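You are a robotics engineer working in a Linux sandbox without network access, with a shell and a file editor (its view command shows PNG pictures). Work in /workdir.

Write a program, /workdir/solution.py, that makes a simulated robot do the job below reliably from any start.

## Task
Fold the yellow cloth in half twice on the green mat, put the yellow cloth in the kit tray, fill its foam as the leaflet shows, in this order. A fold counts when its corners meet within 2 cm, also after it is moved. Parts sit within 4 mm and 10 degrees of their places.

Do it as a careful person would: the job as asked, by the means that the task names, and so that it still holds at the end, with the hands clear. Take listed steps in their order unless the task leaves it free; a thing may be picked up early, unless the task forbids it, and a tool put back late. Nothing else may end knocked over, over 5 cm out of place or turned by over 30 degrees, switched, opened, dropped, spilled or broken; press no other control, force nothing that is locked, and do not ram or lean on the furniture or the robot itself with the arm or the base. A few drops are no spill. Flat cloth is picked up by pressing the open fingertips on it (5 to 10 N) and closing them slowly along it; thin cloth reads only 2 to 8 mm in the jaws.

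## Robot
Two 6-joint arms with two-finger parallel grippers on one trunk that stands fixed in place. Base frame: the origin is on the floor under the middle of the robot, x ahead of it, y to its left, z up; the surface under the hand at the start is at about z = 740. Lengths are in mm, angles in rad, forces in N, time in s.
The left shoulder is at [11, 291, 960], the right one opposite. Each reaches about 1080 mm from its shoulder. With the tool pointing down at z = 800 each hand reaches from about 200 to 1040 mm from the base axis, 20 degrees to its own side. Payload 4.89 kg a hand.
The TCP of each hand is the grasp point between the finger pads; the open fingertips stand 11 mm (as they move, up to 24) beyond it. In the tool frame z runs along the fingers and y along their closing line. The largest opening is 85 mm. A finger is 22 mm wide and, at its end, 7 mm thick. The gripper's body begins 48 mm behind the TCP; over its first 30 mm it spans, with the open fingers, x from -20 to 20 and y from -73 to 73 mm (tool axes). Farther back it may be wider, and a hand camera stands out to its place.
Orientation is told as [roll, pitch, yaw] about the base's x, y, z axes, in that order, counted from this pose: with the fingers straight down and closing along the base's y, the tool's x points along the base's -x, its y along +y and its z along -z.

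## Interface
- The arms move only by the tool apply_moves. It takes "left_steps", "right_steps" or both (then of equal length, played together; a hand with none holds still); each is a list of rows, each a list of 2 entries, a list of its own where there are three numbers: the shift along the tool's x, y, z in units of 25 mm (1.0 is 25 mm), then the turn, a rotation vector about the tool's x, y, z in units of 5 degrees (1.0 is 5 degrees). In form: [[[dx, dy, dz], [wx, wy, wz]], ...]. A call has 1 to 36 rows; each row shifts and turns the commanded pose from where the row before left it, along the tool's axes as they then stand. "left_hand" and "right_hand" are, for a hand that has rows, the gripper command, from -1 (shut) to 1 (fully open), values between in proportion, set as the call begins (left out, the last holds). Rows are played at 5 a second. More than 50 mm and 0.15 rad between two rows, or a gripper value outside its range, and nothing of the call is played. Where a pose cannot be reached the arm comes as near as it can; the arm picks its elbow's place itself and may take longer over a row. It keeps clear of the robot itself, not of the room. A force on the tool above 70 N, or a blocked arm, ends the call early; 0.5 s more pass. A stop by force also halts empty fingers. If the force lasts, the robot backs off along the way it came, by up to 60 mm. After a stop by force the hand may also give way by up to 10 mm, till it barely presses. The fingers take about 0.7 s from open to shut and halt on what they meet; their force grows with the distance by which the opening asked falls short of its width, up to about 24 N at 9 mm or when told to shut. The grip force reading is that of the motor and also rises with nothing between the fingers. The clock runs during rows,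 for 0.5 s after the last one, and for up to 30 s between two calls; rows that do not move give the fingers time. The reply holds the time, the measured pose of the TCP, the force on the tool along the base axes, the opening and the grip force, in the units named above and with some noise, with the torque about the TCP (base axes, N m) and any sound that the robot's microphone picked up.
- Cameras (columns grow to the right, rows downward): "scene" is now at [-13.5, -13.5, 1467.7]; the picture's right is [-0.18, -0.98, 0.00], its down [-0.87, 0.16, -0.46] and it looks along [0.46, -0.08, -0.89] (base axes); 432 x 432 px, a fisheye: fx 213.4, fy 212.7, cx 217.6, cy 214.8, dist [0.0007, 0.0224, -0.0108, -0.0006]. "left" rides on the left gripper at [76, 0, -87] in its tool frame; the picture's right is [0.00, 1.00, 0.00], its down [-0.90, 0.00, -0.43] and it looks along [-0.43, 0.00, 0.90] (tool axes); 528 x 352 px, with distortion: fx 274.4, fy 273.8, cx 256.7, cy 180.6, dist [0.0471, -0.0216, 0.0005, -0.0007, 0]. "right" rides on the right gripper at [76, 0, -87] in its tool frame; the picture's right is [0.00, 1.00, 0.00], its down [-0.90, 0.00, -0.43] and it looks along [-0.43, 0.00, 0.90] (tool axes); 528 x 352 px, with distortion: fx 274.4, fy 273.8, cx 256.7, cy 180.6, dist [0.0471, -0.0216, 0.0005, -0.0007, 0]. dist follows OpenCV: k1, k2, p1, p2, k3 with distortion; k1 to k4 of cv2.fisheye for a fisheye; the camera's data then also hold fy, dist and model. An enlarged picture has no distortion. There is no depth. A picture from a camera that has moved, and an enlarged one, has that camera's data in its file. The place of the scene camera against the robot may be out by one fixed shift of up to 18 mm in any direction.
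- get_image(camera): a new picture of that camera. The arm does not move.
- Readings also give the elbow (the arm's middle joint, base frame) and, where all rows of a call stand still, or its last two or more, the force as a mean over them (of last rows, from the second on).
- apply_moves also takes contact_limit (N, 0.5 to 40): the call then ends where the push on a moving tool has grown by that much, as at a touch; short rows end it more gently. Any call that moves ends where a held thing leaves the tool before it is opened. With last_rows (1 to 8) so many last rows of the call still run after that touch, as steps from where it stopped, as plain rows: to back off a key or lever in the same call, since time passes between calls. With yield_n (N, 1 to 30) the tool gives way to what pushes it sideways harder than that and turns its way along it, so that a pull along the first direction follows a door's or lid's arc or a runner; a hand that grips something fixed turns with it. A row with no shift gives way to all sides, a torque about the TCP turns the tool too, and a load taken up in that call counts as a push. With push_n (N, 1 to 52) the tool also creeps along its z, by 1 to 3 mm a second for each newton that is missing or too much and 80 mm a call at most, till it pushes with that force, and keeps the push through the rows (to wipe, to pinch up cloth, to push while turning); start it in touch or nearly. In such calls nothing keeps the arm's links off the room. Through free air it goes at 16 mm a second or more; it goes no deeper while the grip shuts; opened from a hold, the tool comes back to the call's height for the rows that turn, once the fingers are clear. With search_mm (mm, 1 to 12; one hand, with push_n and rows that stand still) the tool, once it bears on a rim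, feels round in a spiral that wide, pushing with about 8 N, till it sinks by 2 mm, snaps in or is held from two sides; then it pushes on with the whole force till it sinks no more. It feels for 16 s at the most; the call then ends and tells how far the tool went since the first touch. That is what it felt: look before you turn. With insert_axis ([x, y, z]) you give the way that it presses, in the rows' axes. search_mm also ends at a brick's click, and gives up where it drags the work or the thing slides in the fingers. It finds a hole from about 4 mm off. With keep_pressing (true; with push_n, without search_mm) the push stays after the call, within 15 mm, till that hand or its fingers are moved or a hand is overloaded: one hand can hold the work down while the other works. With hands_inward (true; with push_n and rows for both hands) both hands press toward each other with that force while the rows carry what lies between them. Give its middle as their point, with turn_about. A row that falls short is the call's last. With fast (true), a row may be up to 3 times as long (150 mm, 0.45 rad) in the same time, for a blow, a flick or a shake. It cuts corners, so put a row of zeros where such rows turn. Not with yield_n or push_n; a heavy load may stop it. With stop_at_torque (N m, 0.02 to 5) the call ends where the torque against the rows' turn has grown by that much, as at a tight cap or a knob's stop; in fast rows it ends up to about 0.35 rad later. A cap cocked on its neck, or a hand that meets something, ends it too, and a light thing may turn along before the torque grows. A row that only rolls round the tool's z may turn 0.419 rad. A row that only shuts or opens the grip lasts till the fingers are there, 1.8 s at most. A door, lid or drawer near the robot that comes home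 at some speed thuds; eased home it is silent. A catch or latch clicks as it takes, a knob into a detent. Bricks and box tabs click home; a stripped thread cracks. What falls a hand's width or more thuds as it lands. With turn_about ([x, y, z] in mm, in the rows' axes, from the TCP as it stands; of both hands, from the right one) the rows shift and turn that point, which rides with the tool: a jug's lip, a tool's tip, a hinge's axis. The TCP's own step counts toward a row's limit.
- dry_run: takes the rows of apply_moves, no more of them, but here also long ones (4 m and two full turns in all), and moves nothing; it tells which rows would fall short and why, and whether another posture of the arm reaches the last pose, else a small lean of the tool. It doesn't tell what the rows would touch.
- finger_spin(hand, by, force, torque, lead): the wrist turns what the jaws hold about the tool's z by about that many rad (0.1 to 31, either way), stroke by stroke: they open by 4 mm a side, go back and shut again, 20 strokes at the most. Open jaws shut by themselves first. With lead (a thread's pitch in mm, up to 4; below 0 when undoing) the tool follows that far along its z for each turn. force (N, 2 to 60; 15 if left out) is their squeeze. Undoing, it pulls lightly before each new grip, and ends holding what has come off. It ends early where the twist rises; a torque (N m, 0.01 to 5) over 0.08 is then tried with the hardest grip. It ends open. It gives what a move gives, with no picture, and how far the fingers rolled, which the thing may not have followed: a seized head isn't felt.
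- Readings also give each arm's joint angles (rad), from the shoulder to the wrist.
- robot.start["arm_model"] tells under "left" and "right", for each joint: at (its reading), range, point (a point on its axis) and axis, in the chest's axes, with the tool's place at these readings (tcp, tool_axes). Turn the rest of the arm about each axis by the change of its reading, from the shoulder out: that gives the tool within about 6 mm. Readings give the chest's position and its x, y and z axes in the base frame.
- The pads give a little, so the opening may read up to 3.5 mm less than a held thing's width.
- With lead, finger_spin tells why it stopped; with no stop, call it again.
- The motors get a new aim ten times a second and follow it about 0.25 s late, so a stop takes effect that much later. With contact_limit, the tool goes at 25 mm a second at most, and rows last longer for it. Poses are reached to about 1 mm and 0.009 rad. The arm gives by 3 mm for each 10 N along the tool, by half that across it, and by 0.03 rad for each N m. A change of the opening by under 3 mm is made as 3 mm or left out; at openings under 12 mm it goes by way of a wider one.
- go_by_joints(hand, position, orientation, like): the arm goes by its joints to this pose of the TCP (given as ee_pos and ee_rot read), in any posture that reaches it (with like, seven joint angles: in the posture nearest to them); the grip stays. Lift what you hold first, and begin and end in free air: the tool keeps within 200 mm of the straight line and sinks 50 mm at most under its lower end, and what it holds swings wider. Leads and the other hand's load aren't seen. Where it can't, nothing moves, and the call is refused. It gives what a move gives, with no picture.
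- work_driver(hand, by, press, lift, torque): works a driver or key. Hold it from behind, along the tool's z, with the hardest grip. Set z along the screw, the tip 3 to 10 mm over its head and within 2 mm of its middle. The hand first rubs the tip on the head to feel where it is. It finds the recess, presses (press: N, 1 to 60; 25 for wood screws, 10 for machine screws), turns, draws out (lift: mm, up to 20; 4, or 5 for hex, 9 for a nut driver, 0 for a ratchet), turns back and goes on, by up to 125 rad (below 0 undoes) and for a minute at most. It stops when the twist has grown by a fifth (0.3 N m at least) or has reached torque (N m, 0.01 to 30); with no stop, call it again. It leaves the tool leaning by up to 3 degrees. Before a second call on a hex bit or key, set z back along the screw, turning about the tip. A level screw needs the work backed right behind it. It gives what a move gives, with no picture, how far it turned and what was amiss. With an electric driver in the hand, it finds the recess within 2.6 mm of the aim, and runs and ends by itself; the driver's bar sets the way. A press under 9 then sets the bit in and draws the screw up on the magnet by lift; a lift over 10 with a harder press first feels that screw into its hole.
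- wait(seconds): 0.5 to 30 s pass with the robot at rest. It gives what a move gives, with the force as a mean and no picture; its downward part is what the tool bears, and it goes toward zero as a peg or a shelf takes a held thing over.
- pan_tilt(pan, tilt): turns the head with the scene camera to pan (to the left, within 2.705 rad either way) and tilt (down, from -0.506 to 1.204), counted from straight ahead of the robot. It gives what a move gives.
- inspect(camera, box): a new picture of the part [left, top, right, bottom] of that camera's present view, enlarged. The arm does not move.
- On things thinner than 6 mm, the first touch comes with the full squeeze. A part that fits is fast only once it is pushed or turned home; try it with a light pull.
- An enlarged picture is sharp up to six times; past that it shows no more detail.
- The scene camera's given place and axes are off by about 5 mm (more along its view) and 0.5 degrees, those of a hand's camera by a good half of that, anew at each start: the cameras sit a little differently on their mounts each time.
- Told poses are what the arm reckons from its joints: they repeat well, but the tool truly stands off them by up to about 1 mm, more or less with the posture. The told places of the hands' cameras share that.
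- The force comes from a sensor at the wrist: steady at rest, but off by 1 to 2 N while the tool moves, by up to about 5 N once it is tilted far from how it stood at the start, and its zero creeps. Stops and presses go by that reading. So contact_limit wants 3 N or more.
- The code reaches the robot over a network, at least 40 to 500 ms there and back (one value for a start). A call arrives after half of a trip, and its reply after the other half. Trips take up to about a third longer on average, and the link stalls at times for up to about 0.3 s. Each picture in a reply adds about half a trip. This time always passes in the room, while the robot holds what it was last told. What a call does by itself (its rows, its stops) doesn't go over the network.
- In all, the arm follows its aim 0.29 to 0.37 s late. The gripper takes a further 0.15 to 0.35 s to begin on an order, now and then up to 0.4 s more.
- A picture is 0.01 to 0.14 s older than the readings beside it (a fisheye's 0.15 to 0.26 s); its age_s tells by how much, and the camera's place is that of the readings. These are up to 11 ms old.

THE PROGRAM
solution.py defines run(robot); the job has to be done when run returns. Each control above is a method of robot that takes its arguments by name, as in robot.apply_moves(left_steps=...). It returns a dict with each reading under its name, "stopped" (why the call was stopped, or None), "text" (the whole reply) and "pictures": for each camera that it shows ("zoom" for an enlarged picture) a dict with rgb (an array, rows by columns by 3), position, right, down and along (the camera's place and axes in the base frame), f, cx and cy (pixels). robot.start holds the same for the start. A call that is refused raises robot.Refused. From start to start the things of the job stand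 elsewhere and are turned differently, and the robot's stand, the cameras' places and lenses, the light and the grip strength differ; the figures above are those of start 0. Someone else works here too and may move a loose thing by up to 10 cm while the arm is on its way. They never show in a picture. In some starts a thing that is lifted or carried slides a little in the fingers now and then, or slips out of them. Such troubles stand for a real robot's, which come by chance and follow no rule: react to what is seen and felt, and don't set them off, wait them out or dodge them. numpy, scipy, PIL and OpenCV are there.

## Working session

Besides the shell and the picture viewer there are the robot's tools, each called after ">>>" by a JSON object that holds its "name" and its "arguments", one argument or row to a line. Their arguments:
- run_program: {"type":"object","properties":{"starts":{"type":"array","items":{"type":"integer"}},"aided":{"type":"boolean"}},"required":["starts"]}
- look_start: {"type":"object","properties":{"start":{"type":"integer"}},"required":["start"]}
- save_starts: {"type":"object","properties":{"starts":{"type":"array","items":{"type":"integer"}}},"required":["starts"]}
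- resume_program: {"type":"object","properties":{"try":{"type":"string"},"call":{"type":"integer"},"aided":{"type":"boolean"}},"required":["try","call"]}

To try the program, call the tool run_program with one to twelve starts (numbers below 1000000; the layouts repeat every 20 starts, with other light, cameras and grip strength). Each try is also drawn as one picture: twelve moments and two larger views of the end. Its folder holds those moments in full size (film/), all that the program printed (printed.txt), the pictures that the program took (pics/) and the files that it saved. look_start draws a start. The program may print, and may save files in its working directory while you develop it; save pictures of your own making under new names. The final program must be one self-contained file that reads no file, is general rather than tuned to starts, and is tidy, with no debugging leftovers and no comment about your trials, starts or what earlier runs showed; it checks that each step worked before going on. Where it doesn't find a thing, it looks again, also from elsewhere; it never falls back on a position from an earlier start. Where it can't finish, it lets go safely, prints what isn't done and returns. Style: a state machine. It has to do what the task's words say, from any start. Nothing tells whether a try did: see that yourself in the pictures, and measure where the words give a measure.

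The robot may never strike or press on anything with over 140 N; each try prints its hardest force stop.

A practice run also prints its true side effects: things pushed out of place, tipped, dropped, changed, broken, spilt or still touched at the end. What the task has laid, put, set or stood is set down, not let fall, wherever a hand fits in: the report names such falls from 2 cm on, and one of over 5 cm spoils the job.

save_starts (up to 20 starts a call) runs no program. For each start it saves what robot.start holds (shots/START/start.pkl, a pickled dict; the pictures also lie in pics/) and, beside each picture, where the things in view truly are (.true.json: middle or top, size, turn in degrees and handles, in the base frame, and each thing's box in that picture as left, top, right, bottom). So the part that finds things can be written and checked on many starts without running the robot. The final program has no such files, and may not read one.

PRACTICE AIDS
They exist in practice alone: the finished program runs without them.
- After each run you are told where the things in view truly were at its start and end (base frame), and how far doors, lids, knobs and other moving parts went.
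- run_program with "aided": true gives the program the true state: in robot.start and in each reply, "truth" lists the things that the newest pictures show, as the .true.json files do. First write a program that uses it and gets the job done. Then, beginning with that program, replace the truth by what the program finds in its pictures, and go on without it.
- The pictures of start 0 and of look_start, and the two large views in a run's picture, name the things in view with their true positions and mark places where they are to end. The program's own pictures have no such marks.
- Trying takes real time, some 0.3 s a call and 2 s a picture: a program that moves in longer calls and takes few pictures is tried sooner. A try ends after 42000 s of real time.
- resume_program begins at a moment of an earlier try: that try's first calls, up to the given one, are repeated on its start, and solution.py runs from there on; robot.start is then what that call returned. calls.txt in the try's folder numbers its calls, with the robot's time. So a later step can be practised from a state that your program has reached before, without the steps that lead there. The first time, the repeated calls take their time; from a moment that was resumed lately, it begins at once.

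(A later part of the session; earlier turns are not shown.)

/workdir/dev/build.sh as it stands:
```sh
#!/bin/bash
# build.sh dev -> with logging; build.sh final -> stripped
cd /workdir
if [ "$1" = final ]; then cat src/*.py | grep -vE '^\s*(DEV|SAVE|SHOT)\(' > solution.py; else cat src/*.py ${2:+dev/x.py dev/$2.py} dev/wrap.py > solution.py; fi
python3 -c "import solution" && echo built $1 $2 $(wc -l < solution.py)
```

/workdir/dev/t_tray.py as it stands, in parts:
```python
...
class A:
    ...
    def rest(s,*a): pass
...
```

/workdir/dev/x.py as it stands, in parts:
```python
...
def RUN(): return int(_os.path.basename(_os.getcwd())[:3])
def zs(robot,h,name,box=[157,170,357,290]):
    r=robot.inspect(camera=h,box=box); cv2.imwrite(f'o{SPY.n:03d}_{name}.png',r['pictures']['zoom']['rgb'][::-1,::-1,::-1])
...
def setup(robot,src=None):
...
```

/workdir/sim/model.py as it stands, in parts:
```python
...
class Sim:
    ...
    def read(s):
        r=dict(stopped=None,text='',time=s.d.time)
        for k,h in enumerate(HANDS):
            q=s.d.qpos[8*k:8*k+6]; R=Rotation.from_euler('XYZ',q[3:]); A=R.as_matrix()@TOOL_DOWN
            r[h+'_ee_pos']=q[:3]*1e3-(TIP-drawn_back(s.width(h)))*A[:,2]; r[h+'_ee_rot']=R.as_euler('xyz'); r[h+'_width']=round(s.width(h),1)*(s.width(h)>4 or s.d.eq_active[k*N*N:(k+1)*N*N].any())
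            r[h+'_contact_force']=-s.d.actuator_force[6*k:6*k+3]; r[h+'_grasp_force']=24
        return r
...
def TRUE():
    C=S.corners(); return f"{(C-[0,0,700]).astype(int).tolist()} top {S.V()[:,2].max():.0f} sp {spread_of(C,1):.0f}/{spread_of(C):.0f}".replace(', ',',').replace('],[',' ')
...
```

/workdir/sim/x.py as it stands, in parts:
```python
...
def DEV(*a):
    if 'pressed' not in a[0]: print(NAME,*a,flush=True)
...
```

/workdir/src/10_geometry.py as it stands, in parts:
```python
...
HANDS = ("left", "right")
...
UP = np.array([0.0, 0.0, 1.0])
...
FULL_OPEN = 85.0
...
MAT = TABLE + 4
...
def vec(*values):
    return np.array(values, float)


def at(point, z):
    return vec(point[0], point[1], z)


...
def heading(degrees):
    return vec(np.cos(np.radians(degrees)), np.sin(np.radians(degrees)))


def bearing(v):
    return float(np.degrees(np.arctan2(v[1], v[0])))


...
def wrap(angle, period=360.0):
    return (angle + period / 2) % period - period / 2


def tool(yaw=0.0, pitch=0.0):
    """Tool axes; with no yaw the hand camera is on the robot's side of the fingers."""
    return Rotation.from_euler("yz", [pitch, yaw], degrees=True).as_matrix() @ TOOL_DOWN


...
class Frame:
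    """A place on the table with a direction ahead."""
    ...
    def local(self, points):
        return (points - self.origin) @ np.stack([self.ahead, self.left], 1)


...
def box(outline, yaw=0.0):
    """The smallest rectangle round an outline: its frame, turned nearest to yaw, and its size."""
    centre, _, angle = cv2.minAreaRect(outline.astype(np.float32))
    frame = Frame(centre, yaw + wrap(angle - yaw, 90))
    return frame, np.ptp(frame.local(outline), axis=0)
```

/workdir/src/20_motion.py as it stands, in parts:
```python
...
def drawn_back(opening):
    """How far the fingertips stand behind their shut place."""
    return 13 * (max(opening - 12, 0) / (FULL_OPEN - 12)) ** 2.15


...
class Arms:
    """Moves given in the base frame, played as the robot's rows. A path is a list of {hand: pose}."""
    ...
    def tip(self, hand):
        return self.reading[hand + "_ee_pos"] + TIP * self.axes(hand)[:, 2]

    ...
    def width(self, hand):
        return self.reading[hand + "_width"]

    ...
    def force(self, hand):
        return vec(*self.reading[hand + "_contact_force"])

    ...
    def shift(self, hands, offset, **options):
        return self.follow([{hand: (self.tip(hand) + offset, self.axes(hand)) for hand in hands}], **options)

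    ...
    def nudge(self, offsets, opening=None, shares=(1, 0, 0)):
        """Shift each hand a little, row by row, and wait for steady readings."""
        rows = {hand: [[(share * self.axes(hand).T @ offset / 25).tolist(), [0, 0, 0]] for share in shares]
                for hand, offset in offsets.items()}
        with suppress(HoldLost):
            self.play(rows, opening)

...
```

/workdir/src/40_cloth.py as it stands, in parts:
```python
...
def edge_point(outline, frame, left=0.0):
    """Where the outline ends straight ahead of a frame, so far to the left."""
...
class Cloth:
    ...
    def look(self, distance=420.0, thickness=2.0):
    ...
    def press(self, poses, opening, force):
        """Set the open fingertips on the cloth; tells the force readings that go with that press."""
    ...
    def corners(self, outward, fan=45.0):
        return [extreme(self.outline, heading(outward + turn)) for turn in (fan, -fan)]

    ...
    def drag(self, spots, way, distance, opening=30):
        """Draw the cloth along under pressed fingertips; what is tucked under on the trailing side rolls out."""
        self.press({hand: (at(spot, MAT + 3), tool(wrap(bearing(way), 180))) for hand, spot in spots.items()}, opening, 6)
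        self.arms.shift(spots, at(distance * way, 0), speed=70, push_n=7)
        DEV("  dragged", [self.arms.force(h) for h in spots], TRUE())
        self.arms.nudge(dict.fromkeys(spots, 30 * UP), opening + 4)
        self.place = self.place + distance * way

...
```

```bash
cd /workdir && cat > dev/cling.py <<'E'
import sys,glob,re,numpy as np
num=lambda s:[float(v) for v in re.findall(r'-?\d+\.?\d*',s)]
n={1:[0,0],2:[0,0]}
for g in sys.argv[1:]:
  for d in sorted(glob.glob(f'runs/{g}_*')):
    try: B=re.split(r'\n(?=\d+ t=)',open(d+'/log.txt').read())
    except OSError: continue
    def top(b):
        m=re.search(r'\n     C \S+ top (\d+)',b); return int(m.group(1)) if m else None
    for i,b in enumerate(B[:-1]):
        h=b.split('\n')[0]
        if 'push_n' in h and 'drag' in h and top(b) and top(B[i+1]):
            k=h.count('_steps'); c=top(B[i+1])>top(b)+8
            n[k][0]+=1; n[k][1]+=c
            if c: print(d,h.split()[0],k,top(b),top(B[i+1]),[l.strip() for l in b.split('\n')[1:1+k]])
print(n)
E
python3 dev/cling.py 134 152 153 158 176 179 182 187 192 199 200 201 202 203 204 205
```

```text
runs/134_start4 146 1 755 775 ['l [621.5, 363.5, 758.4] [ 0.  0. 86.] F[-0.4, -5.1, 7.1] w79.2 g3.0']
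runs/152_start15 75 2 754 774 ['l [594.5, 174.6, 768.9] [  0.   -0.7 -11.2] F[5.6, -0.6, 8.0] w30.4 g0.4', 'r [561.9, 15.3, 768.7] [ -0.1  -0.2 -11.3] F[7.6, -0.1, 8.1] w30.0 g0.8']
runs/152_start4 244 1 764 775 ['l [504.5, 342.3, 757.4] [  0.4  -0.1 -84.1] F[0.3, -3.1, 4.9] w78.7 g2.6']
runs/152_start5 578 1 760 775 ['l [709.4, 352.1, 758.8] [-0.2  0.  76.6] F[-1.4, -6.2, 7.3] w79.4 g2.4']
runs/153_start19 97 2 755 773 ['l [538.5, 193.0, 769.0] [ 0.  -0.7  1.6] F[6.2, 0.9, 8.7] w30.8 g0.6', 'r [555.4, 4.5, 769.0] [ 0.  -0.3  1.3] F[4.7, 0.1, 4.8] w30.4 g0.1']
runs/153_start8 386 1 762 779 ['l [672.1, 286.2, 758.7] [  0.2  -0.3 -89.1] F[-0.9, -5.5, 7.5] w79.7 g2.9']
runs/153_start8 453 2 756 773 ['l [533.0, 144.8, 768.9] [-0.2 -0.6  1.3] F[5.6, -1.8, 8.4] w30.1 g0.9', 'r [543.9, -63.2, 768.9] [ 0.3 -0.5  1.2] F[6.0, 1.9, 7.4] w30.4 g0.9']
runs/158_start45 71 2 758 774 ['l [490.8, 164.3, 768.7] [-0.2 -0.3  5.9] F[6.0, 0.2, 7.3] w29.6 g0.8', 'r [516.1, -28.0, 768.2] [-0.1 -0.5  5.9] F[5.3, 0.8, 8.6] w29.6 g0.7']
runs/158_start55 75 2 761 773 ['l [583.6, 129.1, 768.6] [-0.2 -0.3 -1.6] F[4.8, 0.2, 6.1] w30.0 g0.2', 'r [581.5, -75.4, 768.0] [-0.1 -0.1 -1.4] F[5.6, 0.2, 7.0] w30.8 g0.8']
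runs/158_start55 87 1 762 776 ['l [725.3, 261.4, 759.0] [-0.1  0.4 86.5] F[0.6, -5.0, 7.7] w76.4 g2.3']
runs/176_start21 88 2 755 773 ['l [583.5, 240.0, 768.5] [ 0.2 -0.5 -7.9] F[4.7, -2.1, 7.3] w30.0 g0.7', 'r [557.1, 41.3, 768.6] [ 0.  -0.4 -8.2] F[6.9, -2.5, 9.0] w30.5 g0.6']
runs/176_start23 154 2 751 773 ['l [544.4, 214.3, 769.4] [-0.2 -0.5 -0.9] F[4.9, 0.1, 6.6] w30.4 g0.5', 'r [543.2, 9.1, 768.3] [-0.1 -0.3 -0.8] F[5.7, -0.4, 7.7] w30.4 g1.0']
runs/176_start23 166 1 753 775 ['l [688.6, 348.1, 759.2] [-0.1  0.3 85.7] F[-0.4, -6.3, 7.9] w78.8 g2.8']
runs/176_start24 53 1 791 800 ['l [613.6, 165.3, 766.1] [ 0.1 -0.2 21.6] F[5.0, 1.8, 6.4] w51.3 g1.7']
runs/176_start28 75 2 754 772 ['l [539.3, 118.6, 768.8] [ 0.1 -0.6  5.9] F[6.2, 1.5, 8.6] w30.1 g1.6', 'r [566.8, -78.0, 768.8] [ 0.2 -0.2  5.7] F[4.8, 1.1, 6.1] w30.4 g0.2']
runs/176_start39 52 1 776 791 ['l [627.6, 210.8, 768.2] [ 0.1 -0.6 26.2] F[3.6, 0.9, 6.3] w50.4 g1.0']
runs/179_start22 167 2 750 774 ['l [534.4, 199.3, 768.9] [-0.2 -0.7  1.7] F[6.0, 0.3, 8.1] w30.0 g0.6', 'r [545.6, -4.6, 769.2] [-0.1 -0.4  1.6] F[5.5, 0.0, 7.2] w30.4 g0.9']
runs/179_start62 182 2 751 774 ['l [579.7, 247.3, 768.9] [ 0.  -0.4 -3.4] F[4.5, -0.6, 6.9] w29.7 g0.8', 'r [559.9, 42.8, 768.7] [-0.1 -0.4 -3.4] F[6.0, -0.1, 7.9] w30.0 g0.2']
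runs/179_start65 74 2 759 774 ['l [484.9, 176.2, 769.0] [-0.2 -0.7  2.8] F[5.1, 0.0, 6.9] w30.0 g0.8', 'r [508.3, -22.2, 769.0] [-0.3 -0.1  2.9] F[5.8, 0.0, 7.2] w29.5 g0.5']
runs/182_start44 52 1 789 799 ['l [604.6, 160.9, 766.3] [ 0.4 -0.2 21.4] F[5.5, 2.6, 7.7] w50.7 g2.1']
runs/182_start62 165 2 753 774 ['l [537.5, 195.0, 769.0] [-0.1 -0.4  2. ] F[4.7, -0.1, 7.3] w30.0 g0.2', 'r [551.6, -7.8, 768.7] [-0.1 -0.1  1.9] F[5.2, -0.4, 6.7] w30.5 g0.0']
runs/182_start65 73 2 755 773 ['l [484.9, 179.4, 769.0] [ 0.1 -0.4  3.4] F[4.6, -0.6, 6.3] w30.5 g0.4', 'r [502.4, -20.7, 768.6] [ 0.1 -0.5  3.2] F[5.3, 0.7, 5.9] w30.0 g0.6']
runs/182_start97 78 2 754 773 ['l [481.9, 141.6, 768.4] [ 0.2 -0.6  0.8] F[5.2, 0.1, 6.7] w30.0 g0.3', 'r [487.7, -60.3, 769.5] [-0.3 -0.3  0.4] F[5.8, -0.5, 5.5] w30.0 g0.5']
runs/187_start102 162 2 754 773 ['l [529.0, 215.7, 768.9] [ 0.1 -0.6 -0.2] F[5.9, -0.1, 7.8] w30.3 g0.5', 'r [527.1, 8.5, 768.7] [ 0.1 -0.5 -0.3] F[5.0, 0.0, 6.6] w30.0 g0.6']
runs/187_start104 53 1 790 799 ['l [622.6, 167.9, 766.7] [ 0.2 -0.3 21.7] F[5.2, 1.6, 5.9] w50.8 g1.4']
runs/187_start105 72 2 754 773 ['l [497.7, 179.7, 768.6] [-0.2 -0.7  3.3] F[4.8, 0.0, 6.3] w29.9 g0.4', 'r [515.7, -17.2, 768.9] [-0.1 -0.8  2.7] F[6.1, -0.2, 7.9] w29.9 g0.7']
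runs/187_start107 357 2 752 776 ['l [544.8, 138.5, 765.5] [0.  0.  2.1] F[0.1, 0.7, 1.2] w30.3 g0.1', 'r [555.6, -70.7, 766.7] [0.  0.1 2.2] F[1.7, -0.3, 3.9] w30.0 g0.6']
runs/187_start108 76 2 764 773 ['l [536.1, 120.0, 768.8] [-0.1 -0.1  3.2] F[5.6, 0.5, 6.3] w30.4 g0.6', 'r [561.5, -67.0, 769.3] [ 0.  -0.7  2.7] F[5.0, -0.7, 7.0] w30.4 g0.8']
runs/187_start111 53 1 785 795 ['l [595.3, 203.8, 767.6] [ 0.3 -0.2 27.1] F[4.7, 1.9, 6.0] w50.8 g1.3']
runs/205_start142 101 2 757 773 ['l [585.1, 251.3, 769.0] [-0.1 -0.3 -6. ] F[4.0, -0.2, 6.2] w30.4 g0.3', 'r [562.8, 46.1, 769.2] [-0.2 -0.4 -6.4] F[5.8, -0.5, 7.1] w30.0 g0.2']
{1: [149, 11], 2: [145, 19]}
```

```bash
cd /workdir && cat > dev/y2.py <<'E'
def run(robot):
    a,e,c,bay,s=setup(robot)
    c.trail=-c.mat.ahead; c.place=vec(770,105)
    c.look()
    out, size = box(c.outline, 180)
    right, left = c.corners(out.yaw)
    corner, way = Frame(left, out.yaw), heading(min(out.yaw, c.mat.yaw + 183))
    spots={hand: edge_point(c.outline, corner, run) - 28 * out.ahead for hand, run in zip(HANDS, (42, max(corner.local(right)[1] - 45, 205)))}
    v=RUN()-208
    def tell(n): DEV(n,[a.tip(h) for h in HANDS],[a.force(h) for h in HANDS],TRUE())
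    f=4 if v==0 else 7
    c.press({hand: (at(spot, MAT + 3), tool(wrap(bearing(way), 180))) for hand, spot in spots.items()}, 30, f-1)
    tell('pressed')
    if v==1:
        a.nudge(dict.fromkeys(spots, 25 * UP)); tell('lifted without drag')
        c.press({hand: (at(spot, MAT + 3), tool(wrap(bearing(way), 180))) for hand, spot in spots.items()}, 30, f-1)
    a.shift(spots, at(135 * way, 0), speed=70, push_n=f)
    tell('dragged')
    if v==1:
        a.nudge(dict.fromkeys(spots, at(-8*way,0))); tell('back')
    if v==2:
        a.nudge(dict.fromkeys(spots, 0*UP),44); tell('opened')
    a.nudge(dict.fromkeys(spots, 22 * UP), 34 if v!=2 else 48)
    tell('lifted')
    a.rest(HANDS,4,85); tell('wide')
    a.rest(HANDS,10); tell('waited')
E
bash dev/build.sh dev y2
```

```text
built dev y2 1796
```

>>> {"name": "resume_program", "arguments": {
  "try": "206_start182",
  "call": 181,
  "aided": true
}}

```text
start 182: the program ran to its end; ended at 364 s after 15 calls; force stops 0; side effects: none; picture: runs/208_start182/film.png
truly, at the start (base frame, mm): yellow cloth middle [790.0, 171.0, 758.0], its own corners [[770.0, 222.0, 749.0], [709.0, 186.0, 745.0], [861.0, 68.0, 745.0], [906.0, 219.0, 746.0]], 37% lying open; green mat top [725.0, 180.0, 744.0], turned 90.0 degrees; kit tray top [630.0, -190.0, 744.0], turned -90.0 degrees; blue spray bottle middle [625.0, -347.0, 789.0], turned 179.0 degrees; red primer bottle middle [770.0, -385.0, 774.0], turned 57.0 degrees; green wax tube middle [443.0, -239.0, 780.0], turned 16.0 degrees; pocket squeegee middle [559.0, -345.0, 789.0], turned -90.0 degrees; felt block middle [676.0, -472.0, 770.0], turned -126.0 degrees; kit tray middle [680.0, -190.0, 755.0], turned -90.0 degrees
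truly, at the end (base frame, mm): yellow cloth middle [660.0, 106.0, 746.0], its own corners [[506.0, 243.0, 745.0], [515.0, -10.0, 741.0], [806.0, -41.0, 745.0], [802.0, 255.0, 745.0]], 96% lying open; green mat top [725.0, 180.0, 744.0], turned 90.0 degrees; kit tray top [630.0, -190.0, 744.0], turned -90.0 degrees; blue spray bottle middle [625.0, -347.0, 789.0], turned 179.0 degrees; green wax tube middle [443.0, -239.0, 780.0], turned 16.0 degrees; pocket squeegee middle [559.0, -345.0, 789.0], turned -90.0 degrees; kit tray middle [680.0, -190.0, 755.0], turned -90.0 degrees
```

>>> {"name": "resume_program", "arguments": {
  "try": "206_start182",
  "call": 181,
  "aided": true
}}

```text
start 182: the program ran to its end; ended at 375 s after 24 calls; force stops 1, the hardest at 72 N; side effects: microfibre is still touched; picture: runs/209_start182/film.png
truly, at the start (base frame, mm): yellow cloth middle [790.0, 171.0, 758.0], its own corners [[770.0, 222.0, 749.0], [709.0, 186.0, 745.0], [861.0, 68.0, 745.0], [906.0, 219.0, 746.0]], 37% lying open; green mat top [725.0, 180.0, 744.0], turned 90.0 degrees; kit tray top [630.0, -190.0, 744.0], turned -90.0 degrees; blue spray bottle middle [625.0, -347.0, 789.0], turned 179.0 degrees; red primer bottle middle [770.0, -385.0, 774.0], turned 57.0 degrees; green wax tube middle [443.0, -239.0, 780.0], turned 16.0 degrees; pocket squeegee middle [559.0, -345.0, 789.0], turned -90.0 degrees; felt block middle [676.0, -472.0, 770.0], turned -126.0 degrees; kit tray middle [680.0, -190.0, 755.0], turned -90.0 degrees
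truly, at the end (base frame, mm): yellow cloth middle [665.0, 101.0, 745.0], its own corners [[509.0, 242.0, 744.0], [528.0, -49.0, 745.0], [820.0, -38.0, 745.0], [805.0, 255.0, 745.0]], 100% lying open; green mat top [725.0, 180.0, 744.0], turned 90.0 degrees; kit tray top [630.0, -190.0, 744.0], turned -90.0 degrees; green wax tube middle [443.0, -239.0, 780.0], turned 16.0 degrees; pocket squeegee middle [559.0, -345.0, 789.0], turned -90.0 degrees; kit tray middle [680.0, -190.0, 755.0], turned -90.0 degrees
```

>>> {"name": "resume_program", "arguments": {
  "try": "206_start182",
  "call": 181,
  "aided": true
}}

```text
start 182: the program ran to its end; ended at 369 s after 18 calls; force stops 0; side effects: none; picture: runs/210_start182/film.png
truly, at the start (base frame, mm): yellow cloth middle [790.0, 171.0, 758.0], its own corners [[770.0, 222.0, 749.0], [709.0, 186.0, 745.0], [861.0, 68.0, 745.0], [906.0, 219.0, 746.0]], 37% lying open; green mat top [725.0, 180.0, 744.0], turned 90.0 degrees; kit tray top [630.0, -190.0, 744.0], turned -90.0 degrees; blue spray bottle middle [625.0, -347.0, 789.0], turned 179.0 degrees; red primer bottle middle [770.0, -385.0, 774.0], turned 57.0 degrees; green wax tube middle [443.0, -239.0, 780.0], turned 16.0 degrees; pocket squeegee middle [559.0, -345.0, 789.0], turned -90.0 degrees; felt block middle [676.0, -472.0, 770.0], turned -126.0 degrees; kit tray middle [680.0, -190.0, 755.0], turned -90.0 degrees
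truly, at the end (base frame, mm): yellow cloth middle [665.0, 101.0, 745.0], its own corners [[510.0, 242.0, 749.0], [526.0, -49.0, 745.0], [820.0, -38.0, 745.0], [806.0, 254.0, 745.0]], 100% lying open; green mat top [725.0, 180.0, 744.0], turned 90.0 degrees; kit tray top [630.0, -190.0, 744.0], turned -90.0 degrees; blue spray bottle middle [625.0, -347.0, 789.0], turned 179.0 degrees; green wax tube middle [443.0, -239.0, 780.0], turned 16.0 degrees; pocket squeegee middle [559.0, -345.0, 789.0], turned -90.0 degrees; kit tray middle [680.0, -190.0, 755.0], turned -90.0 degrees
```

```bash
cd /workdir && for r in 208 209 210; do echo == $r; sed 's/array//g' runs/${r}_start182/res.txt | cut -c1-230; done; tail -12 runs/209_start182/log.txt | cut -c1-200
```

```text
== 208
5 look 72179 [260. 301.] 1.6 [[640,247,749],[656,-45,745],[847,-41,745],[856,252,745]] top 761 sp 358
11   pressed {'left': 1.9, 'right': 1.6}
11 pressed [([668.1, 205.7, 745.3]), ([679.4,  -0.6, 745. ])] [([-0.3,  0.2,  3.1]), ([0.2, 0.4, 2.6])] [[640,247,749],[656,-45,745],[847,-41,745],[856,252,745]] top 761 sp 358
12 dragged [([533.4, 202.4, 745.2]), ([545.7,  -4.5, 744.8])] [([ 2.4, -0.2,  2.8]), ([3.5, 0.3, 4.3])] [[506,243,749],[524,-50,745],[818,-37,745],[803,255,745]] top 752 sp 419
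13 lifted [([532.5, 201.6, 766.1]), ([543.9,  -4.3, 764.9])] [([-0.3, -0.1, -0.2]), ([ 0.3,  0.6, -0.4])] [[506,243,745],[522,-41,744],[815,-38,745],[802,255,745]] top 769 sp 418
14 wide [([532.6, 201.6, 766.1]), ([543.9,  -4.3, 764.8])] [([-0.2, -0.1, -0.1]), ([ 0.2,  0.5, -0.5])] [[506,243,745],[515,-10,741],[806,-41,745],[802,255,745]] top 774 sp 413
15 waited [([532.6, 201.6, 766.1]), ([543.9,  -4.3, 764.8])] [([-0.4,  0. , -0.2]), ([ 0.3,  0.5, -0.3])] [[506,243,745],[515,-10,741],[806,-41,745],[802,255,745]] top 774 sp 413
== 209
5 look 72130 [260. 300.] 1.6 [[640,247,749],[656,-45,745],[847,-41,745],[856,252,745]] top 761 sp 358
13   pressed {'left': 1.9, 'right': 1.2}
13 pressed [([667.8, 206.4, 745.3]), ([679.8,  -0.3, 744.6])] [([-1. ,  0.4,  5.2]), ([-1.1, -0.3,  6.2])] [[640,247,749],[656,-45,745],[847,-41,745],[856,252,745]] top 761 sp 358
14 lifted without drag [([667.5, 205.2, 768. ]), ([679.5,  -0.5, 766.6])] [([-0.4, -0.3, -0.4]), ([ 0.1,  0.5, -0.4])] [[640,247,749],[656,-45,745],[847,-41,745],[856,252,745]] top 761 sp 358
22   pressed {'left': 2.0, 'right': 1.3}
23 dragged [([535.6, 201.9, 745. ]), ([548.4,  -4.3, 744.8])] [([ 6.1, -0.2,  8.2]), ([5.6, 0.4, 7.6])] [[509,242,749],[528,-49,745],[820,-38,745],[805,255,745]] top 754 sp 418
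24 FAILED stopped in row 3 (left hand): the force on the tool passed its limit at 72 N (the readings are from after the stop); the commanded pose is now the measured one
== 210
5 look 72149 [260. 300.] 1.6 [[640,247,749],[656,-45,745],[847,-41,745],[856,252,745]] top 761 sp 358
13   pressed {'left': 2.0, 'right': 1.3}
13 pressed [([667.9, 205.7, 745.4]), ([679.2,  -0.8, 744.7])] [([-1. ,  0.3,  5.2]), ([-0.7,  0.1,  6.5])] [[640,247,749],[656,-45,745],[847,-41,745],[856,252,745]] top 761 sp 358
14 dragged [([536.7, 202.1, 745.2]), ([547.6,  -4.1, 744.7])] [([6.7, 0.4, 8.1]), ([5.9, 0.5, 7.9])] [[512,243,750],[526,-49,745],[820,-38,745],[806,254,745]] top 753 sp 417
15 opened [([536.5, 202. , 745.4]), ([547.6,  -4.2, 745. ])] [([ 0. , -0.2,  0.2]), ([ 0.1,  0.4, -0.1])] [[510,242,749],[526,-49,745],[820,-38,745],[806,254,745]] top 752 sp 418
16 lifted [([532.9, 202. , 763.6]), ([544.2,  -4.5, 763.5])] [([-0.4, -0.3,  0. ]), ([ 0. ,  0.4, -0.4])] [[510,242,749],[526,-49,745],[820,-38,745],[806,254,745]] top 752 sp 418
17 wide [([532.9, 202. , 763.6]), ([544.2,  -4.5, 763.5])] [([-0.4, -0.5,  0.1]), ([ 0.1,  0.4, -0.2])] [[510,242,749],[526,-49,745],[820,-38,745],[806,254,745]] top 752 sp 418
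18 waited [([532.9, 202. , 763.7]), ([544.2,  -4.6, 763.5])] [([-0.4, -0.4,  0. ]), ([ 0. ,  0.2, -0.2])] [[510,242,749],[526,-49,745],[820,-38,745],[806,254,745]] top 752 sp 418
##   pressed {'left': 2.0, 'right': 1.3}
23 t=373.4 r=75   {left_steps: 12, right_steps: 12, push_n: 7}
     l [535.4, 201.9, 769.0] [ 0.  -0.4  1.3] F[6.1, -0.2, 8.2] w30.0 g0.8
     r [548.2, -4.3, 768.8] [-0.1 -0.4  1.8] F[5.6, 0.4, 7.6] w30.8 g0.8
     C [[509,242,749],[528,-49,745],[820,-38,745],[805,255,745]] top 754 sp 418
## dragged [array([535.6, 201.9, 745. ]), array([548.4,  -4.3, 744.8])] [array([ 6.1, -0.2,  8.2]), array([5.6, 0.4, 7.6])] [[509,242,749],[528,-49,745],[820,-38,745],[805,255,745]] top 754 sp 418
24 t=374.7 r=79 nudge  {left_steps: 3, right_steps: 3}
     l [539.8, 201.9, 769.4] [0.1 0.3 1.3] F[-1.9, 0.3, 5.2] w30.0 g0.5
     r [550.5, -4.3, 768.8] [0.  0.4 1.8] F[0.1, 0.5, 1.1] w30.4 g0.8
     STOP stopped in row 3 (left hand): the force on the tool passed its limit at 72 N (the readings are from after the stop); the commanded pose is now the measured one
     C [[511,242,752],[528,-49,745],[820,-38,745],[805,255,745]] top 753 sp 417
## FAILED stopped in row 3 (left hand): the force on the tool passed its limit at 72 N (the readings are from after the stop); the commanded pose is now the measured one
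```

```bash
cd /workdir; cat > dev/y3.py <<'E'
def run(robot):
    a=Arms(robot); s=int(_os.getcwd().split('start')[-1])
    def tell(n): DEV(n,[a.tip(h) for h in HANDS],[a.force(h) for h in HANDS],TRUE())
    if s==182:
        a,e,c,bay,s=setup(robot)
        c.trail=-c.mat.ahead; c.place=vec(770,105)
        c.look()
        out, size = box(c.outline, 180)
        right, left = c.corners(out.yaw)
        corner, way = Frame(left, out.yaw), heading(min(out.yaw, c.mat.yaw + 183))
        spots={hand: edge_point(c.outline, corner, run) - 28 * out.ahead for hand, run in zip(HANDS, (42, max(corner.local(right)[1] - 45, 205)))}
        c.press({hand: (at(spot, MAT + 3), tool(wrap(bearing(way), 180))) for hand, spot in spots.items()}, 30, 6)
        a.shift(spots, at((135-2*(RUN()%3)-1) * way, 0), speed=70, push_n=7)
    tell('dragged')
    hands=[h for h in HANDS if a.tip(h)[2]<MAT+10]
    w=min(85,a.width(hands[0])+14)
    a.rest(hands,1,w); tell('opened')
    a.nudge(dict.fromkeys(hands, 30 * UP))
    robot.get_image(camera='scene')
    tell('lifted')
E
bash dev/build.sh dev y3; for x in 187_start105:72 182_start65:73 176_start28:75 158_start55:87; do d=${x%:*}; n=${x#*:}; sed -n "${n}p" runs/$d/calls.txt; grep "^$n t=" runs/$d/log.txt; done
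```

```text
built dev y3 1790
72 147.3 s apply_moves
72 t=147.3 r=239 smooth>smooth>drag  {left_steps: 12, right_steps: 12, push_n: 7}
73 121.7 s apply_moves
73 t=121.7 r=188 smooth>smooth>drag  {left_steps: 12, right_steps: 12, push_n: 7}
75 128.1 s apply_moves
75 t=128.1 r=180 smooth>smooth>drag  {left_steps: 12, right_steps: 12, push_n: 7}
87 149.5 s apply_moves
87 t=149.5 r=275 smooth>smooth>drag  {left_steps: 11, push_n: 7}
```

>>> {"name": "resume_program", "arguments": {
  "try": "206_start182",
  "call": 181,
  "aided": true
}}

```text
start 182: the program ran to its end; ended at 364 s after 17 calls; force stops 0; side effects: none; picture: runs/211_start182/film.png
truly, at the start (base frame, mm): yellow cloth middle [790.0, 171.0, 758.0], its own corners [[770.0, 222.0, 749.0], [709.0, 186.0, 745.0], [861.0, 68.0, 745.0], [906.0, 219.0, 746.0]], 37% lying open; green mat top [725.0, 180.0, 744.0], turned 90.0 degrees; kit tray top [630.0, -190.0, 744.0], turned -90.0 degrees; blue spray bottle middle [625.0, -347.0, 789.0], turned 179.0 degrees; red primer bottle middle [770.0, -385.0, 774.0], turned 57.0 degrees; green wax tube middle [443.0, -239.0, 780.0], turned 16.0 degrees; pocket squeegee middle [559.0, -345.0, 789.0], turned -90.0 degrees; felt block middle [676.0, -472.0, 770.0], turned -126.0 degrees; kit tray middle [680.0, -190.0, 755.0], turned -90.0 degrees
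truly, at the end (base frame, mm): yellow cloth middle [668.0, 102.0, 745.0], its own corners [[511.0, 243.0, 749.0], [531.0, -48.0, 745.0], [823.0, -37.0, 745.0], [808.0, 255.0, 745.0]], 100% lying open; green mat top [725.0, 180.0, 744.0], turned 90.0 degrees; kit tray top [630.0, -190.0, 744.0], turned -90.0 degrees; blue spray bottle middle [625.0, -347.0, 789.0], turned 179.0 degrees; green wax tube middle [443.0, -239.0, 780.0], turned 16.0 degrees; pocket squeegee middle [559.0, -345.0, 789.0], turned -90.0 degrees; kit tray middle [680.0, -190.0, 755.0], turned -90.0 degrees
```

>>> {"name": "resume_program", "arguments": {
  "try": "206_start182",
  "call": 181,
  "aided": true
}}

```text
start 182: the program ran to its end; ended at 365 s after 18 calls; force stops 0; side effects: none; picture: runs/212_start182/film.png
truly, at the start (base frame, mm): yellow cloth middle [790.0, 171.0, 758.0], its own corners [[770.0, 222.0, 749.0], [709.0, 186.0, 745.0], [861.0, 68.0, 745.0], [906.0, 219.0, 746.0]], 37% lying open; green mat top [725.0, 180.0, 744.0], turned 90.0 degrees; kit tray top [630.0, -190.0, 744.0], turned -90.0 degrees; blue spray bottle middle [625.0, -347.0, 789.0], turned 179.0 degrees; red primer bottle middle [770.0, -385.0, 774.0], turned 57.0 degrees; green wax tube middle [443.0, -239.0, 780.0], turned 16.0 degrees; pocket squeegee middle [559.0, -345.0, 789.0], turned -90.0 degrees; felt block middle [676.0, -472.0, 770.0], turned -126.0 degrees; kit tray middle [680.0, -190.0, 755.0], turned -90.0 degrees
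truly, at the end (base frame, mm): yellow cloth middle [669.0, 102.0, 745.0], its own corners [[513.0, 242.0, 748.0], [532.0, -50.0, 745.0], [825.0, -37.0, 745.0], [809.0, 255.0, 745.0]], 100% lying open; green mat top [725.0, 180.0, 744.0], turned 90.0 degrees; kit tray top [630.0, -190.0, 744.0], turned -90.0 degrees; blue spray bottle middle [625.0, -347.0, 789.0], turned 179.0 degrees; green wax tube middle [443.0, -239.0, 780.0], turned 16.0 degrees; pocket squeegee middle [559.0, -345.0, 789.0], turned -90.0 degrees; kit tray middle [680.0, -190.0, 755.0], turned -90.0 degrees
```

>>> {"name": "resume_program", "arguments": {
  "try": "187_start105",
  "call": 72,
  "aided": true
}}

```text
start 105: the program ran to its end; ended at 152 s after 3 calls; force stops 0; side effects: none; picture: runs/213_start105/film.png
truly, at the start (base frame, mm): yellow cloth middle [641.0, 194.0, 760.0], its own corners [[595.0, 226.0, 758.0], [568.0, 159.0, 745.0], [759.0, 144.0, 745.0], [742.0, 298.0, 747.0]], 32% lying open; green mat top [675.0, 180.0, 744.0], turned 90.0 degrees; kit tray top [580.0, -190.0, 744.0], turned -90.0 degrees; blue spray bottle middle [681.0, -410.0, 789.0], turned -118.0 degrees; red primer bottle middle [617.0, -355.0, 774.0], turned 105.0 degrees; green wax tube middle [765.0, -371.0, 780.0], turned 141.0 degrees; pocket squeegee middle [509.0, -345.0, 789.0], turned -90.0 degrees; felt block middle [577.0, -460.0, 770.0], turned -22.0 degrees; cleaning kit leaflet middle [919.0, -301.0, 873.0], turned -91.0 degrees; kit tray middle [630.0, -190.0, 755.0], turned -90.0 degrees
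truly, at the end (base frame, mm): yellow cloth middle [630.0, 85.0, 745.0], its own corners [[469.0, 222.0, 745.0], [495.0, -64.0, 742.0], [786.0, -50.0, 750.0], [767.0, 237.0, 745.0]], 99% lying open; green mat top [675.0, 180.0, 744.0], turned 90.0 degrees; kit tray top [580.0, -190.0, 744.0], turned -90.0 degrees; blue spray bottle middle [681.0, -410.0, 789.0], turned -118.0 degrees; red primer bottle middle [617.0, -355.0, 774.0], turned 105.0 degrees; green wax tube middle [765.0, -371.0, 780.0], turned 141.0 degrees; pocket squeegee middle [509.0, -345.0, 789.0], turned -90.0 degrees; kit tray middle [630.0, -190.0, 755.0], turned -90.0 degrees
```

>>> {"name": "resume_program", "arguments": {
  "try": "176_start28",
  "call": 75,
  "aided": true
}}

```text
start 28: the program ran to its end; ended at 132 s after 3 calls; force stops 0; side effects: none; picture: runs/214_start28/film.png
truly, at the start (base frame, mm): yellow cloth middle [698.0, 249.0, 759.0], its own corners [[672.0, 286.0, 745.0], [611.0, 240.0, 745.0], [788.0, 169.0, 745.0], [808.0, 329.0, 745.0]], 37% lying open; green mat top [725.0, 130.0, 744.0], turned 90.0 degrees; kit tray top [630.0, -240.0, 744.0], turned -90.0 degrees; blue spray bottle middle [698.0, -439.0, 789.0], turned -10.0 degrees; red primer bottle middle [774.0, -457.0, 774.0], turned -23.0 degrees; green wax tube middle [704.0, -530.0, 780.0], turned -162.0 degrees; pocket squeegee middle [559.0, -395.0, 789.0], turned -90.0 degrees; felt block middle [633.0, -402.0, 770.0], turned 83.0 degrees; kit tray middle [680.0, -240.0, 755.0], turned -90.0 degrees
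truly, at the end (base frame, mm): yellow cloth middle [675.0, 28.0, 745.0], its own corners [[509.0, 158.0, 746.0], [547.0, -126.0, 741.0], [840.0, -97.0, 745.0], [804.0, 188.0, 745.0]], 98% lying open; green mat top [725.0, 130.0, 744.0], turned 90.0 degrees; kit tray top [630.0, -240.0, 744.0], turned -90.0 degrees; blue spray bottle middle [698.0, -439.0, 789.0], turned -10.0 degrees; pocket squeegee middle [559.0, -395.0, 789.0], turned -90.0 degrees; felt block middle [633.0, -402.0, 770.0], turned 83.0 degrees; kit tray middle [680.0, -240.0, 755.0], turned -90.0 degrees
```

```bash
cd /workdir && for r in runs/21[1-4]_*; do echo == $r; sed 's/array//g' $r/res.txt | tail -3 | cut -c1-230; done
```

```text
== runs/211_start182
14 dragged [([538.2, 202.9, 745.2]), ([551.3,  -3.4, 744.7])] [([ 6.3, -0.7,  8.7]), ([6.1, 0.2, 7.9])] [[512,243,752],[531,-48,745],[823,-37,745],[808,255,745]] top 754 sp 419
15 opened [([538.2, 202.9, 745.4]), ([551.3,  -3.6, 745. ])] [([0. , 0.2, 0. ]), ([0.3, 0.6, 0.1])] [[511,243,749],[531,-48,745],[823,-37,745],[808,255,745]] top 754 sp 419
17 lifted [([535.6, 202.8, 771.6]), ([547.9,  -3.6, 771.2])] [([-0.3, -0.5, -0.1]), ([ 0.2,  0.2, -0.2])] [[511,243,749],[531,-48,745],[823,-37,745],[808,255,745]] top 754 sp 419
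== runs/212_start182
15 dragged [([540.4, 202.9, 745.2]), ([552.9,  -4.5, 744.7])] [([ 4.8, -0.2,  6.4]), ([5.9, 0.5, 8.3])] [[513,244,748],[532,-50,745],[825,-37,745],[809,254,745]] top 752 sp 420
16 opened [([540.4, 202.9, 745.4]), ([552.9,  -4.7, 744.9])] [([ 0. ,  0. , -0.1]), ([ 0.3,  0.6, -0.1])] [[513,242,748],[532,-50,745],[825,-37,745],[809,255,745]] top 752 sp 419
18 lifted [([538.5, 202.4, 771.8]), ([549.9,  -4.5, 771.2])] [([-0.4, -0.3,  0. ]), ([0.2, 0. , 0. ])] [[513,242,748],[532,-50,745],[825,-37,745],[809,255,745]] top 752 sp 419
== runs/213_start105
0 dragged [([498. , 180. , 744.6]), ([515.7, -17.2, 745. ])] [([4.8, 0. , 6.3]), ([ 6.1, -0.2,  7.9])] [[469,221,745],[495,-64,742],[787,-50,750],[767,237,745]] top 754 sp 418
1 opened [([498. , 180. , 744.8]), ([515.6, -17.2, 745.1])] [([ 0. ,  0.1, -0.2]), ([ 0.5, -0.8,  0.2])] [[469,222,745],[495,-64,742],[786,-50,750],[767,237,745]] top 755 sp 418
3 lifted [([496.1, 179.9, 772.3]), ([513.7, -18.2, 771.2])] [([-0.2,  0.1, -0.4]), ([ 0.2,  0. , -0.1])] [[469,222,745],[495,-64,742],[786,-50,750],[767,237,745]] top 755 sp 418
== runs/214_start28
0 dragged [([539.5, 118.5, 745.1]), ([567.1, -77.9, 745.1])] [([6.2, 1.5, 8.6]), ([4.8, 1.1, 6.1])] [[511,159,750],[546,-125,741],[840,-97,745],[805,188,745]] top 754 sp 417
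1 opened [([539.3, 118.5, 745.4]), ([567.1, -77.9, 745.4])] [([-0.2,  0.9, -0.7]), ([-0.1,  0.5, -1.1])] [[509,158,746],[547,-126,741],[840,-97,745],[804,188,745]] top 754 sp 418
3 lifted [([535.9, 118.5, 771.5]), ([564.5, -78.1, 771.6])] [([-0.6,  0.1, -1. ]), ([-0.8,  0. , -0.7])] [[509,158,746],[547,-126,741],[840,-97,745],[804,188,745]] top 754 sp 418
```

```bash
cd /workdir && python3 - <<'E'
p='src/40_cloth.py'; s=open(p).read()
old='''        self.arms.nudge(dict.fromkeys(spots, 30 * UP), opening + 4)
'''
new='''        self.arms.rest(spots, 1, min(opening + 14, FULL_OPEN))      # spreading the fingertips wipes the cloth off them
        self.arms.nudge(dict.fromkeys(spots, 30 * UP))
'''
assert s.count(old)==1
open(p,'w').write(s.replace(old,new))
E
bash dev/build.sh dev y3
```

```text
built dev y3 1791
```

>>> {"name": "resume_program", "arguments": {
  "try": "158_start55",
  "call": 87,
  "aided": true
}}

```text
start 55: the program ran to its end; ended at 153 s after 3 calls; force stops 0; side effects: microfibre is still touched; picture: runs/215_start55/film.png
truly, at the start (base frame, mm): yellow cloth middle [758.0, 174.0, 758.0], its own corners [[750.0, 235.0, 745.0], [679.0, 204.0, 745.0], [842.0, 91.0, 745.0], [882.0, 226.0, 746.0]], 36% lying open; green mat top [725.0, 80.0, 744.0], turned 90.0 degrees; kit tray top [630.0, -290.0, 744.0], turned -90.0 degrees; blue spray bottle middle [612.0, -525.0, 789.0], turned -91.0 degrees; red primer bottle middle [650.0, -459.0, 774.0], turned -43.0 degrees; green wax tube middle [695.0, -547.0, 780.0], turned 94.0 degrees; pocket squeegee middle [559.0, -445.0, 789.0], turned -90.0 degrees; felt block middle [394.0, -405.0, 770.0], turned -21.0 degrees
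truly, at the end (base frame, mm): yellow cloth middle [717.0, 121.0, 749.0], its own corners [[572.0, 269.0, 745.0], [576.0, -25.0, 745.0], [857.0, -22.0, 749.0], [847.0, 236.0, 745.0]], 93% lying open; green mat top [725.0, 80.0, 744.0], turned 90.0 degrees; kit tray top [630.0, -290.0, 744.0], turned -90.0 degrees; blue spray bottle middle [612.0, -525.0, 789.0], turned -91.0 degrees; red primer bottle middle [650.0, -459.0, 774.0], turned -43.0 degrees; green wax tube middle [695.0, -547.0, 780.0], turned 94.0 degrees; pocket squeegee middle [559.0, -445.0, 789.0], turned -90.0 degrees; felt block middle [394.0, -405.0, 770.0], turned -21.0 degrees; kit tray middle [680.0, -290.0, 755.0], turned -90.0 degrees
truly, parts that move: mailer right inner wall turns from 90 (shut) to 0 (open) degrees: 0 at the start, 0 to 0 on the way, 0 at the end
```

```bash
cd /workdir && sed 's/array//g' runs/215_start55/res.txt | cut -c1-230; cat > dev/y4.py <<'E'
def run(robot):
    a=Arms(robot); v=RUN()-216
    def tell(n): DEV(n,a.tip('left'),a.force('left'),a.width('left'),TRUE())
    tell('dragged')
    if v==0:
        a.nudge({'left':(drawn_back(78)-drawn_back(85))*UP},85); tell('opened')
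    else:
        a.nudge({'left':(drawn_back(78)-drawn_back(70))*UP},70); tell('closed')
        a.nudge({'left':(drawn_back(70)-drawn_back(85)+1.5)*UP},85); tell('opened')
    a.nudge({'left':30 * UP})
    zs(robot,'left','d',[57,120,457,350])
    robot.get_image(camera='scene')
    tell('lifted')
E
bash dev/build.sh dev y4
```

```text
0 dragged [([725.4, 261.1, 735.2]), ([ 522.1, -291. ,  969.5])] [([ 0.6, -5. ,  7.7]), ([0.6, 0.4, 0.6])] [[573,268,745],[575,-28,745],[857,-24,749],[845,231,745]] top 762 sp 407
1 opened [([725.4, 261.1, 735.8]), ([ 522.2, -290.9,  969.4])] [([0. , 0.2, 0.2]), ([0.7, 0.3, 0.4])] [[573,268,745],[575,-28,745],[857,-24,749],[846,231,745]] top 764 sp 407
3 lifted [([725.3, 262.4, 762.1]), ([ 522.3, -290.9,  969.5])] [([ 0.1, -0.2,  0. ]), ([0.8, 0.5, 0.5])] [[572,269,745],[576,-25,745],[857,-22,749],[847,236,745]] top 778 sp 407
built dev y4 1784
```

>>> {"name": "resume_program", "arguments": {
  "try": "158_start55",
  "call": 87,
  "aided": true
}}

```text
start 55: the program ran to its end; ended at 153 s after 4 calls; force stops 0; side effects: microfibre is still touched; picture: runs/216_start55/film.png
truly, at the start (base frame, mm): yellow cloth middle [758.0, 174.0, 758.0], its own corners [[750.0, 235.0, 745.0], [679.0, 204.0, 745.0], [842.0, 91.0, 745.0], [882.0, 226.0, 746.0]], 36% lying open; green mat top [725.0, 80.0, 744.0], turned 90.0 degrees; kit tray top [630.0, -290.0, 744.0], turned -90.0 degrees; blue spray bottle middle [612.0, -525.0, 789.0], turned -91.0 degrees; red primer bottle middle [650.0, -459.0, 774.0], turned -43.0 degrees; green wax tube middle [695.0, -547.0, 780.0], turned 94.0 degrees; pocket squeegee middle [559.0, -445.0, 789.0], turned -90.0 degrees; felt block middle [394.0, -405.0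, 770.0], turned -21.0 degrees
truly, at the end (base frame, mm): yellow cloth middle [716.0, 121.0, 749.0], its own corners [[571.0, 270.0, 745.0], [576.0, -25.0, 745.0], [857.0, -21.0, 749.0], [847.0, 236.0, 745.0]], 93% lying open; green mat top [725.0, 80.0, 744.0], turned 90.0 degrees; kit tray top [630.0, -290.0, 744.0], turned -90.0 degrees; blue spray bottle middle [612.0, -525.0, 789.0], turned -91.0 degrees; red primer bottle middle [650.0, -459.0, 774.0], turned -43.0 degrees; green wax tube middle [695.0, -547.0, 780.0], turned 94.0 degrees; pocket squeegee middle [559.0, -445.0, 789.0], turned -90.0 degrees; felt block middle [394.0, -405.0, 770.0], turned -21.0 degrees; kit tray middle [680.0, -290.0, 755.0], turned -90.0 degrees
```

```bash
cd /workdir && sed 's/array//g' runs/216_start55/res.txt | cut -c1-230; cp runs/216_start55/o*_d.png view/m.png
```

```text
0 dragged [725.4 261.1 735.2] [ 0.6 -5.   7.7] 76.4 [[573,268,745],[575,-28,745],[857,-24,749],[845,231,745]] top 762 sp 407
1 opened [725.4 263.  731.5] [ 0.1 -0.4  6.8] 85.7 [[572,269,745],[576,-27,745],[857,-22,749],[845,231,745]] top 762 sp 407
4 lifted [724.8 263.1 759. ] [ 0.  -0.4  0.2] 85.1 [[571,270,745],[576,-26,745],[857,-21,749],[847,236,745]] top 775 sp 408
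```

>>> {"name": "resume_program", "arguments": {
  "try": "158_start55",
  "call": 87,
  "aided": true
}}

```text
start 55: the program ran to its end; ended at 155 s after 5 calls; force stops 0; side effects: microfibre is still touched; picture: runs/217_start55/film.png
truly, at the start (base frame, mm): yellow cloth middle [758.0, 174.0, 758.0], its own corners [[750.0, 235.0, 745.0], [679.0, 204.0, 745.0], [842.0, 91.0, 745.0], [882.0, 226.0, 746.0]], 36% lying open; green mat top [725.0, 80.0, 744.0], turned 90.0 degrees; kit tray top [630.0, -290.0, 744.0], turned -90.0 degrees; blue spray bottle middle [612.0, -525.0, 789.0], turned -91.0 degrees; red primer bottle middle [650.0, -459.0, 774.0], turned -43.0 degrees; green wax tube middle [695.0, -547.0, 780.0], turned 94.0 degrees; pocket squeegee middle [559.0, -445.0, 789.0], turned -90.0 degrees; felt block middle [394.0, -405.0, 770.0], turned -21.0 degrees
truly, at the end (base frame, mm): yellow cloth middle [716.0, 122.0, 749.0], its own corners [[577.0, 272.0, 745.0], [575.0, -24.0, 745.0], [857.0, -20.0, 749.0], [846.0, 237.0, 745.0]], 93% lying open; green mat top [725.0, 80.0, 744.0], turned 90.0 degrees; kit tray top [630.0, -290.0, 744.0], turned -90.0 degrees; blue spray bottle middle [612.0, -525.0, 789.0], turned -91.0 degrees; red primer bottle middle [650.0, -459.0, 774.0], turned -43.0 degrees; green wax tube middle [695.0, -547.0, 780.0], turned 94.0 degrees; pocket squeegee middle [559.0, -445.0, 789.0], turned -90.0 degrees; felt block middle [394.0, -405.0, 770.0], turned -21.0 degrees; kit tray middle [680.0, -290.0, 755.0], turned -90.0 degrees
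```

View /workdir/view/m.png

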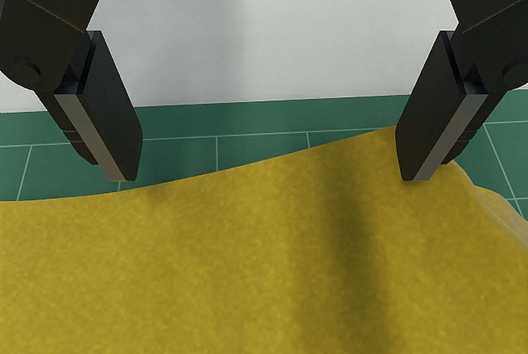

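```bash
cd /workdir && sed 's/array//g' runs/217_start55/res.txt | cut -c1-230
```

```text
0 dragged [725.4 261.1 735.2] [ 0.6 -5.   7.7] 76.4 [[573,268,745],[575,-28,745],[857,-24,749],[845,231,745]] top 762 sp 407
1 closed [725.3 263.  736.7] [ 0.3 -0.4  7.3] 70.8 [[578,273,745],[575,-25,745],[857,-21,749],[845,237,745]] top 762 sp 405
2 opened [725.2 263.1 731.6] [-0.5 -0.2  4.5] 85.1 [[578,272,745],[575,-25,745],[857,-21,749],[846,237,745]] top 765 sp 405
5 lifted [724.6 263.3 760.6] [ 0.4 -0.3  0.2] 84.8 [[577,272,745],[575,-24,745],[857,-20,749],[846,237,745]] top 776 sp 405
```

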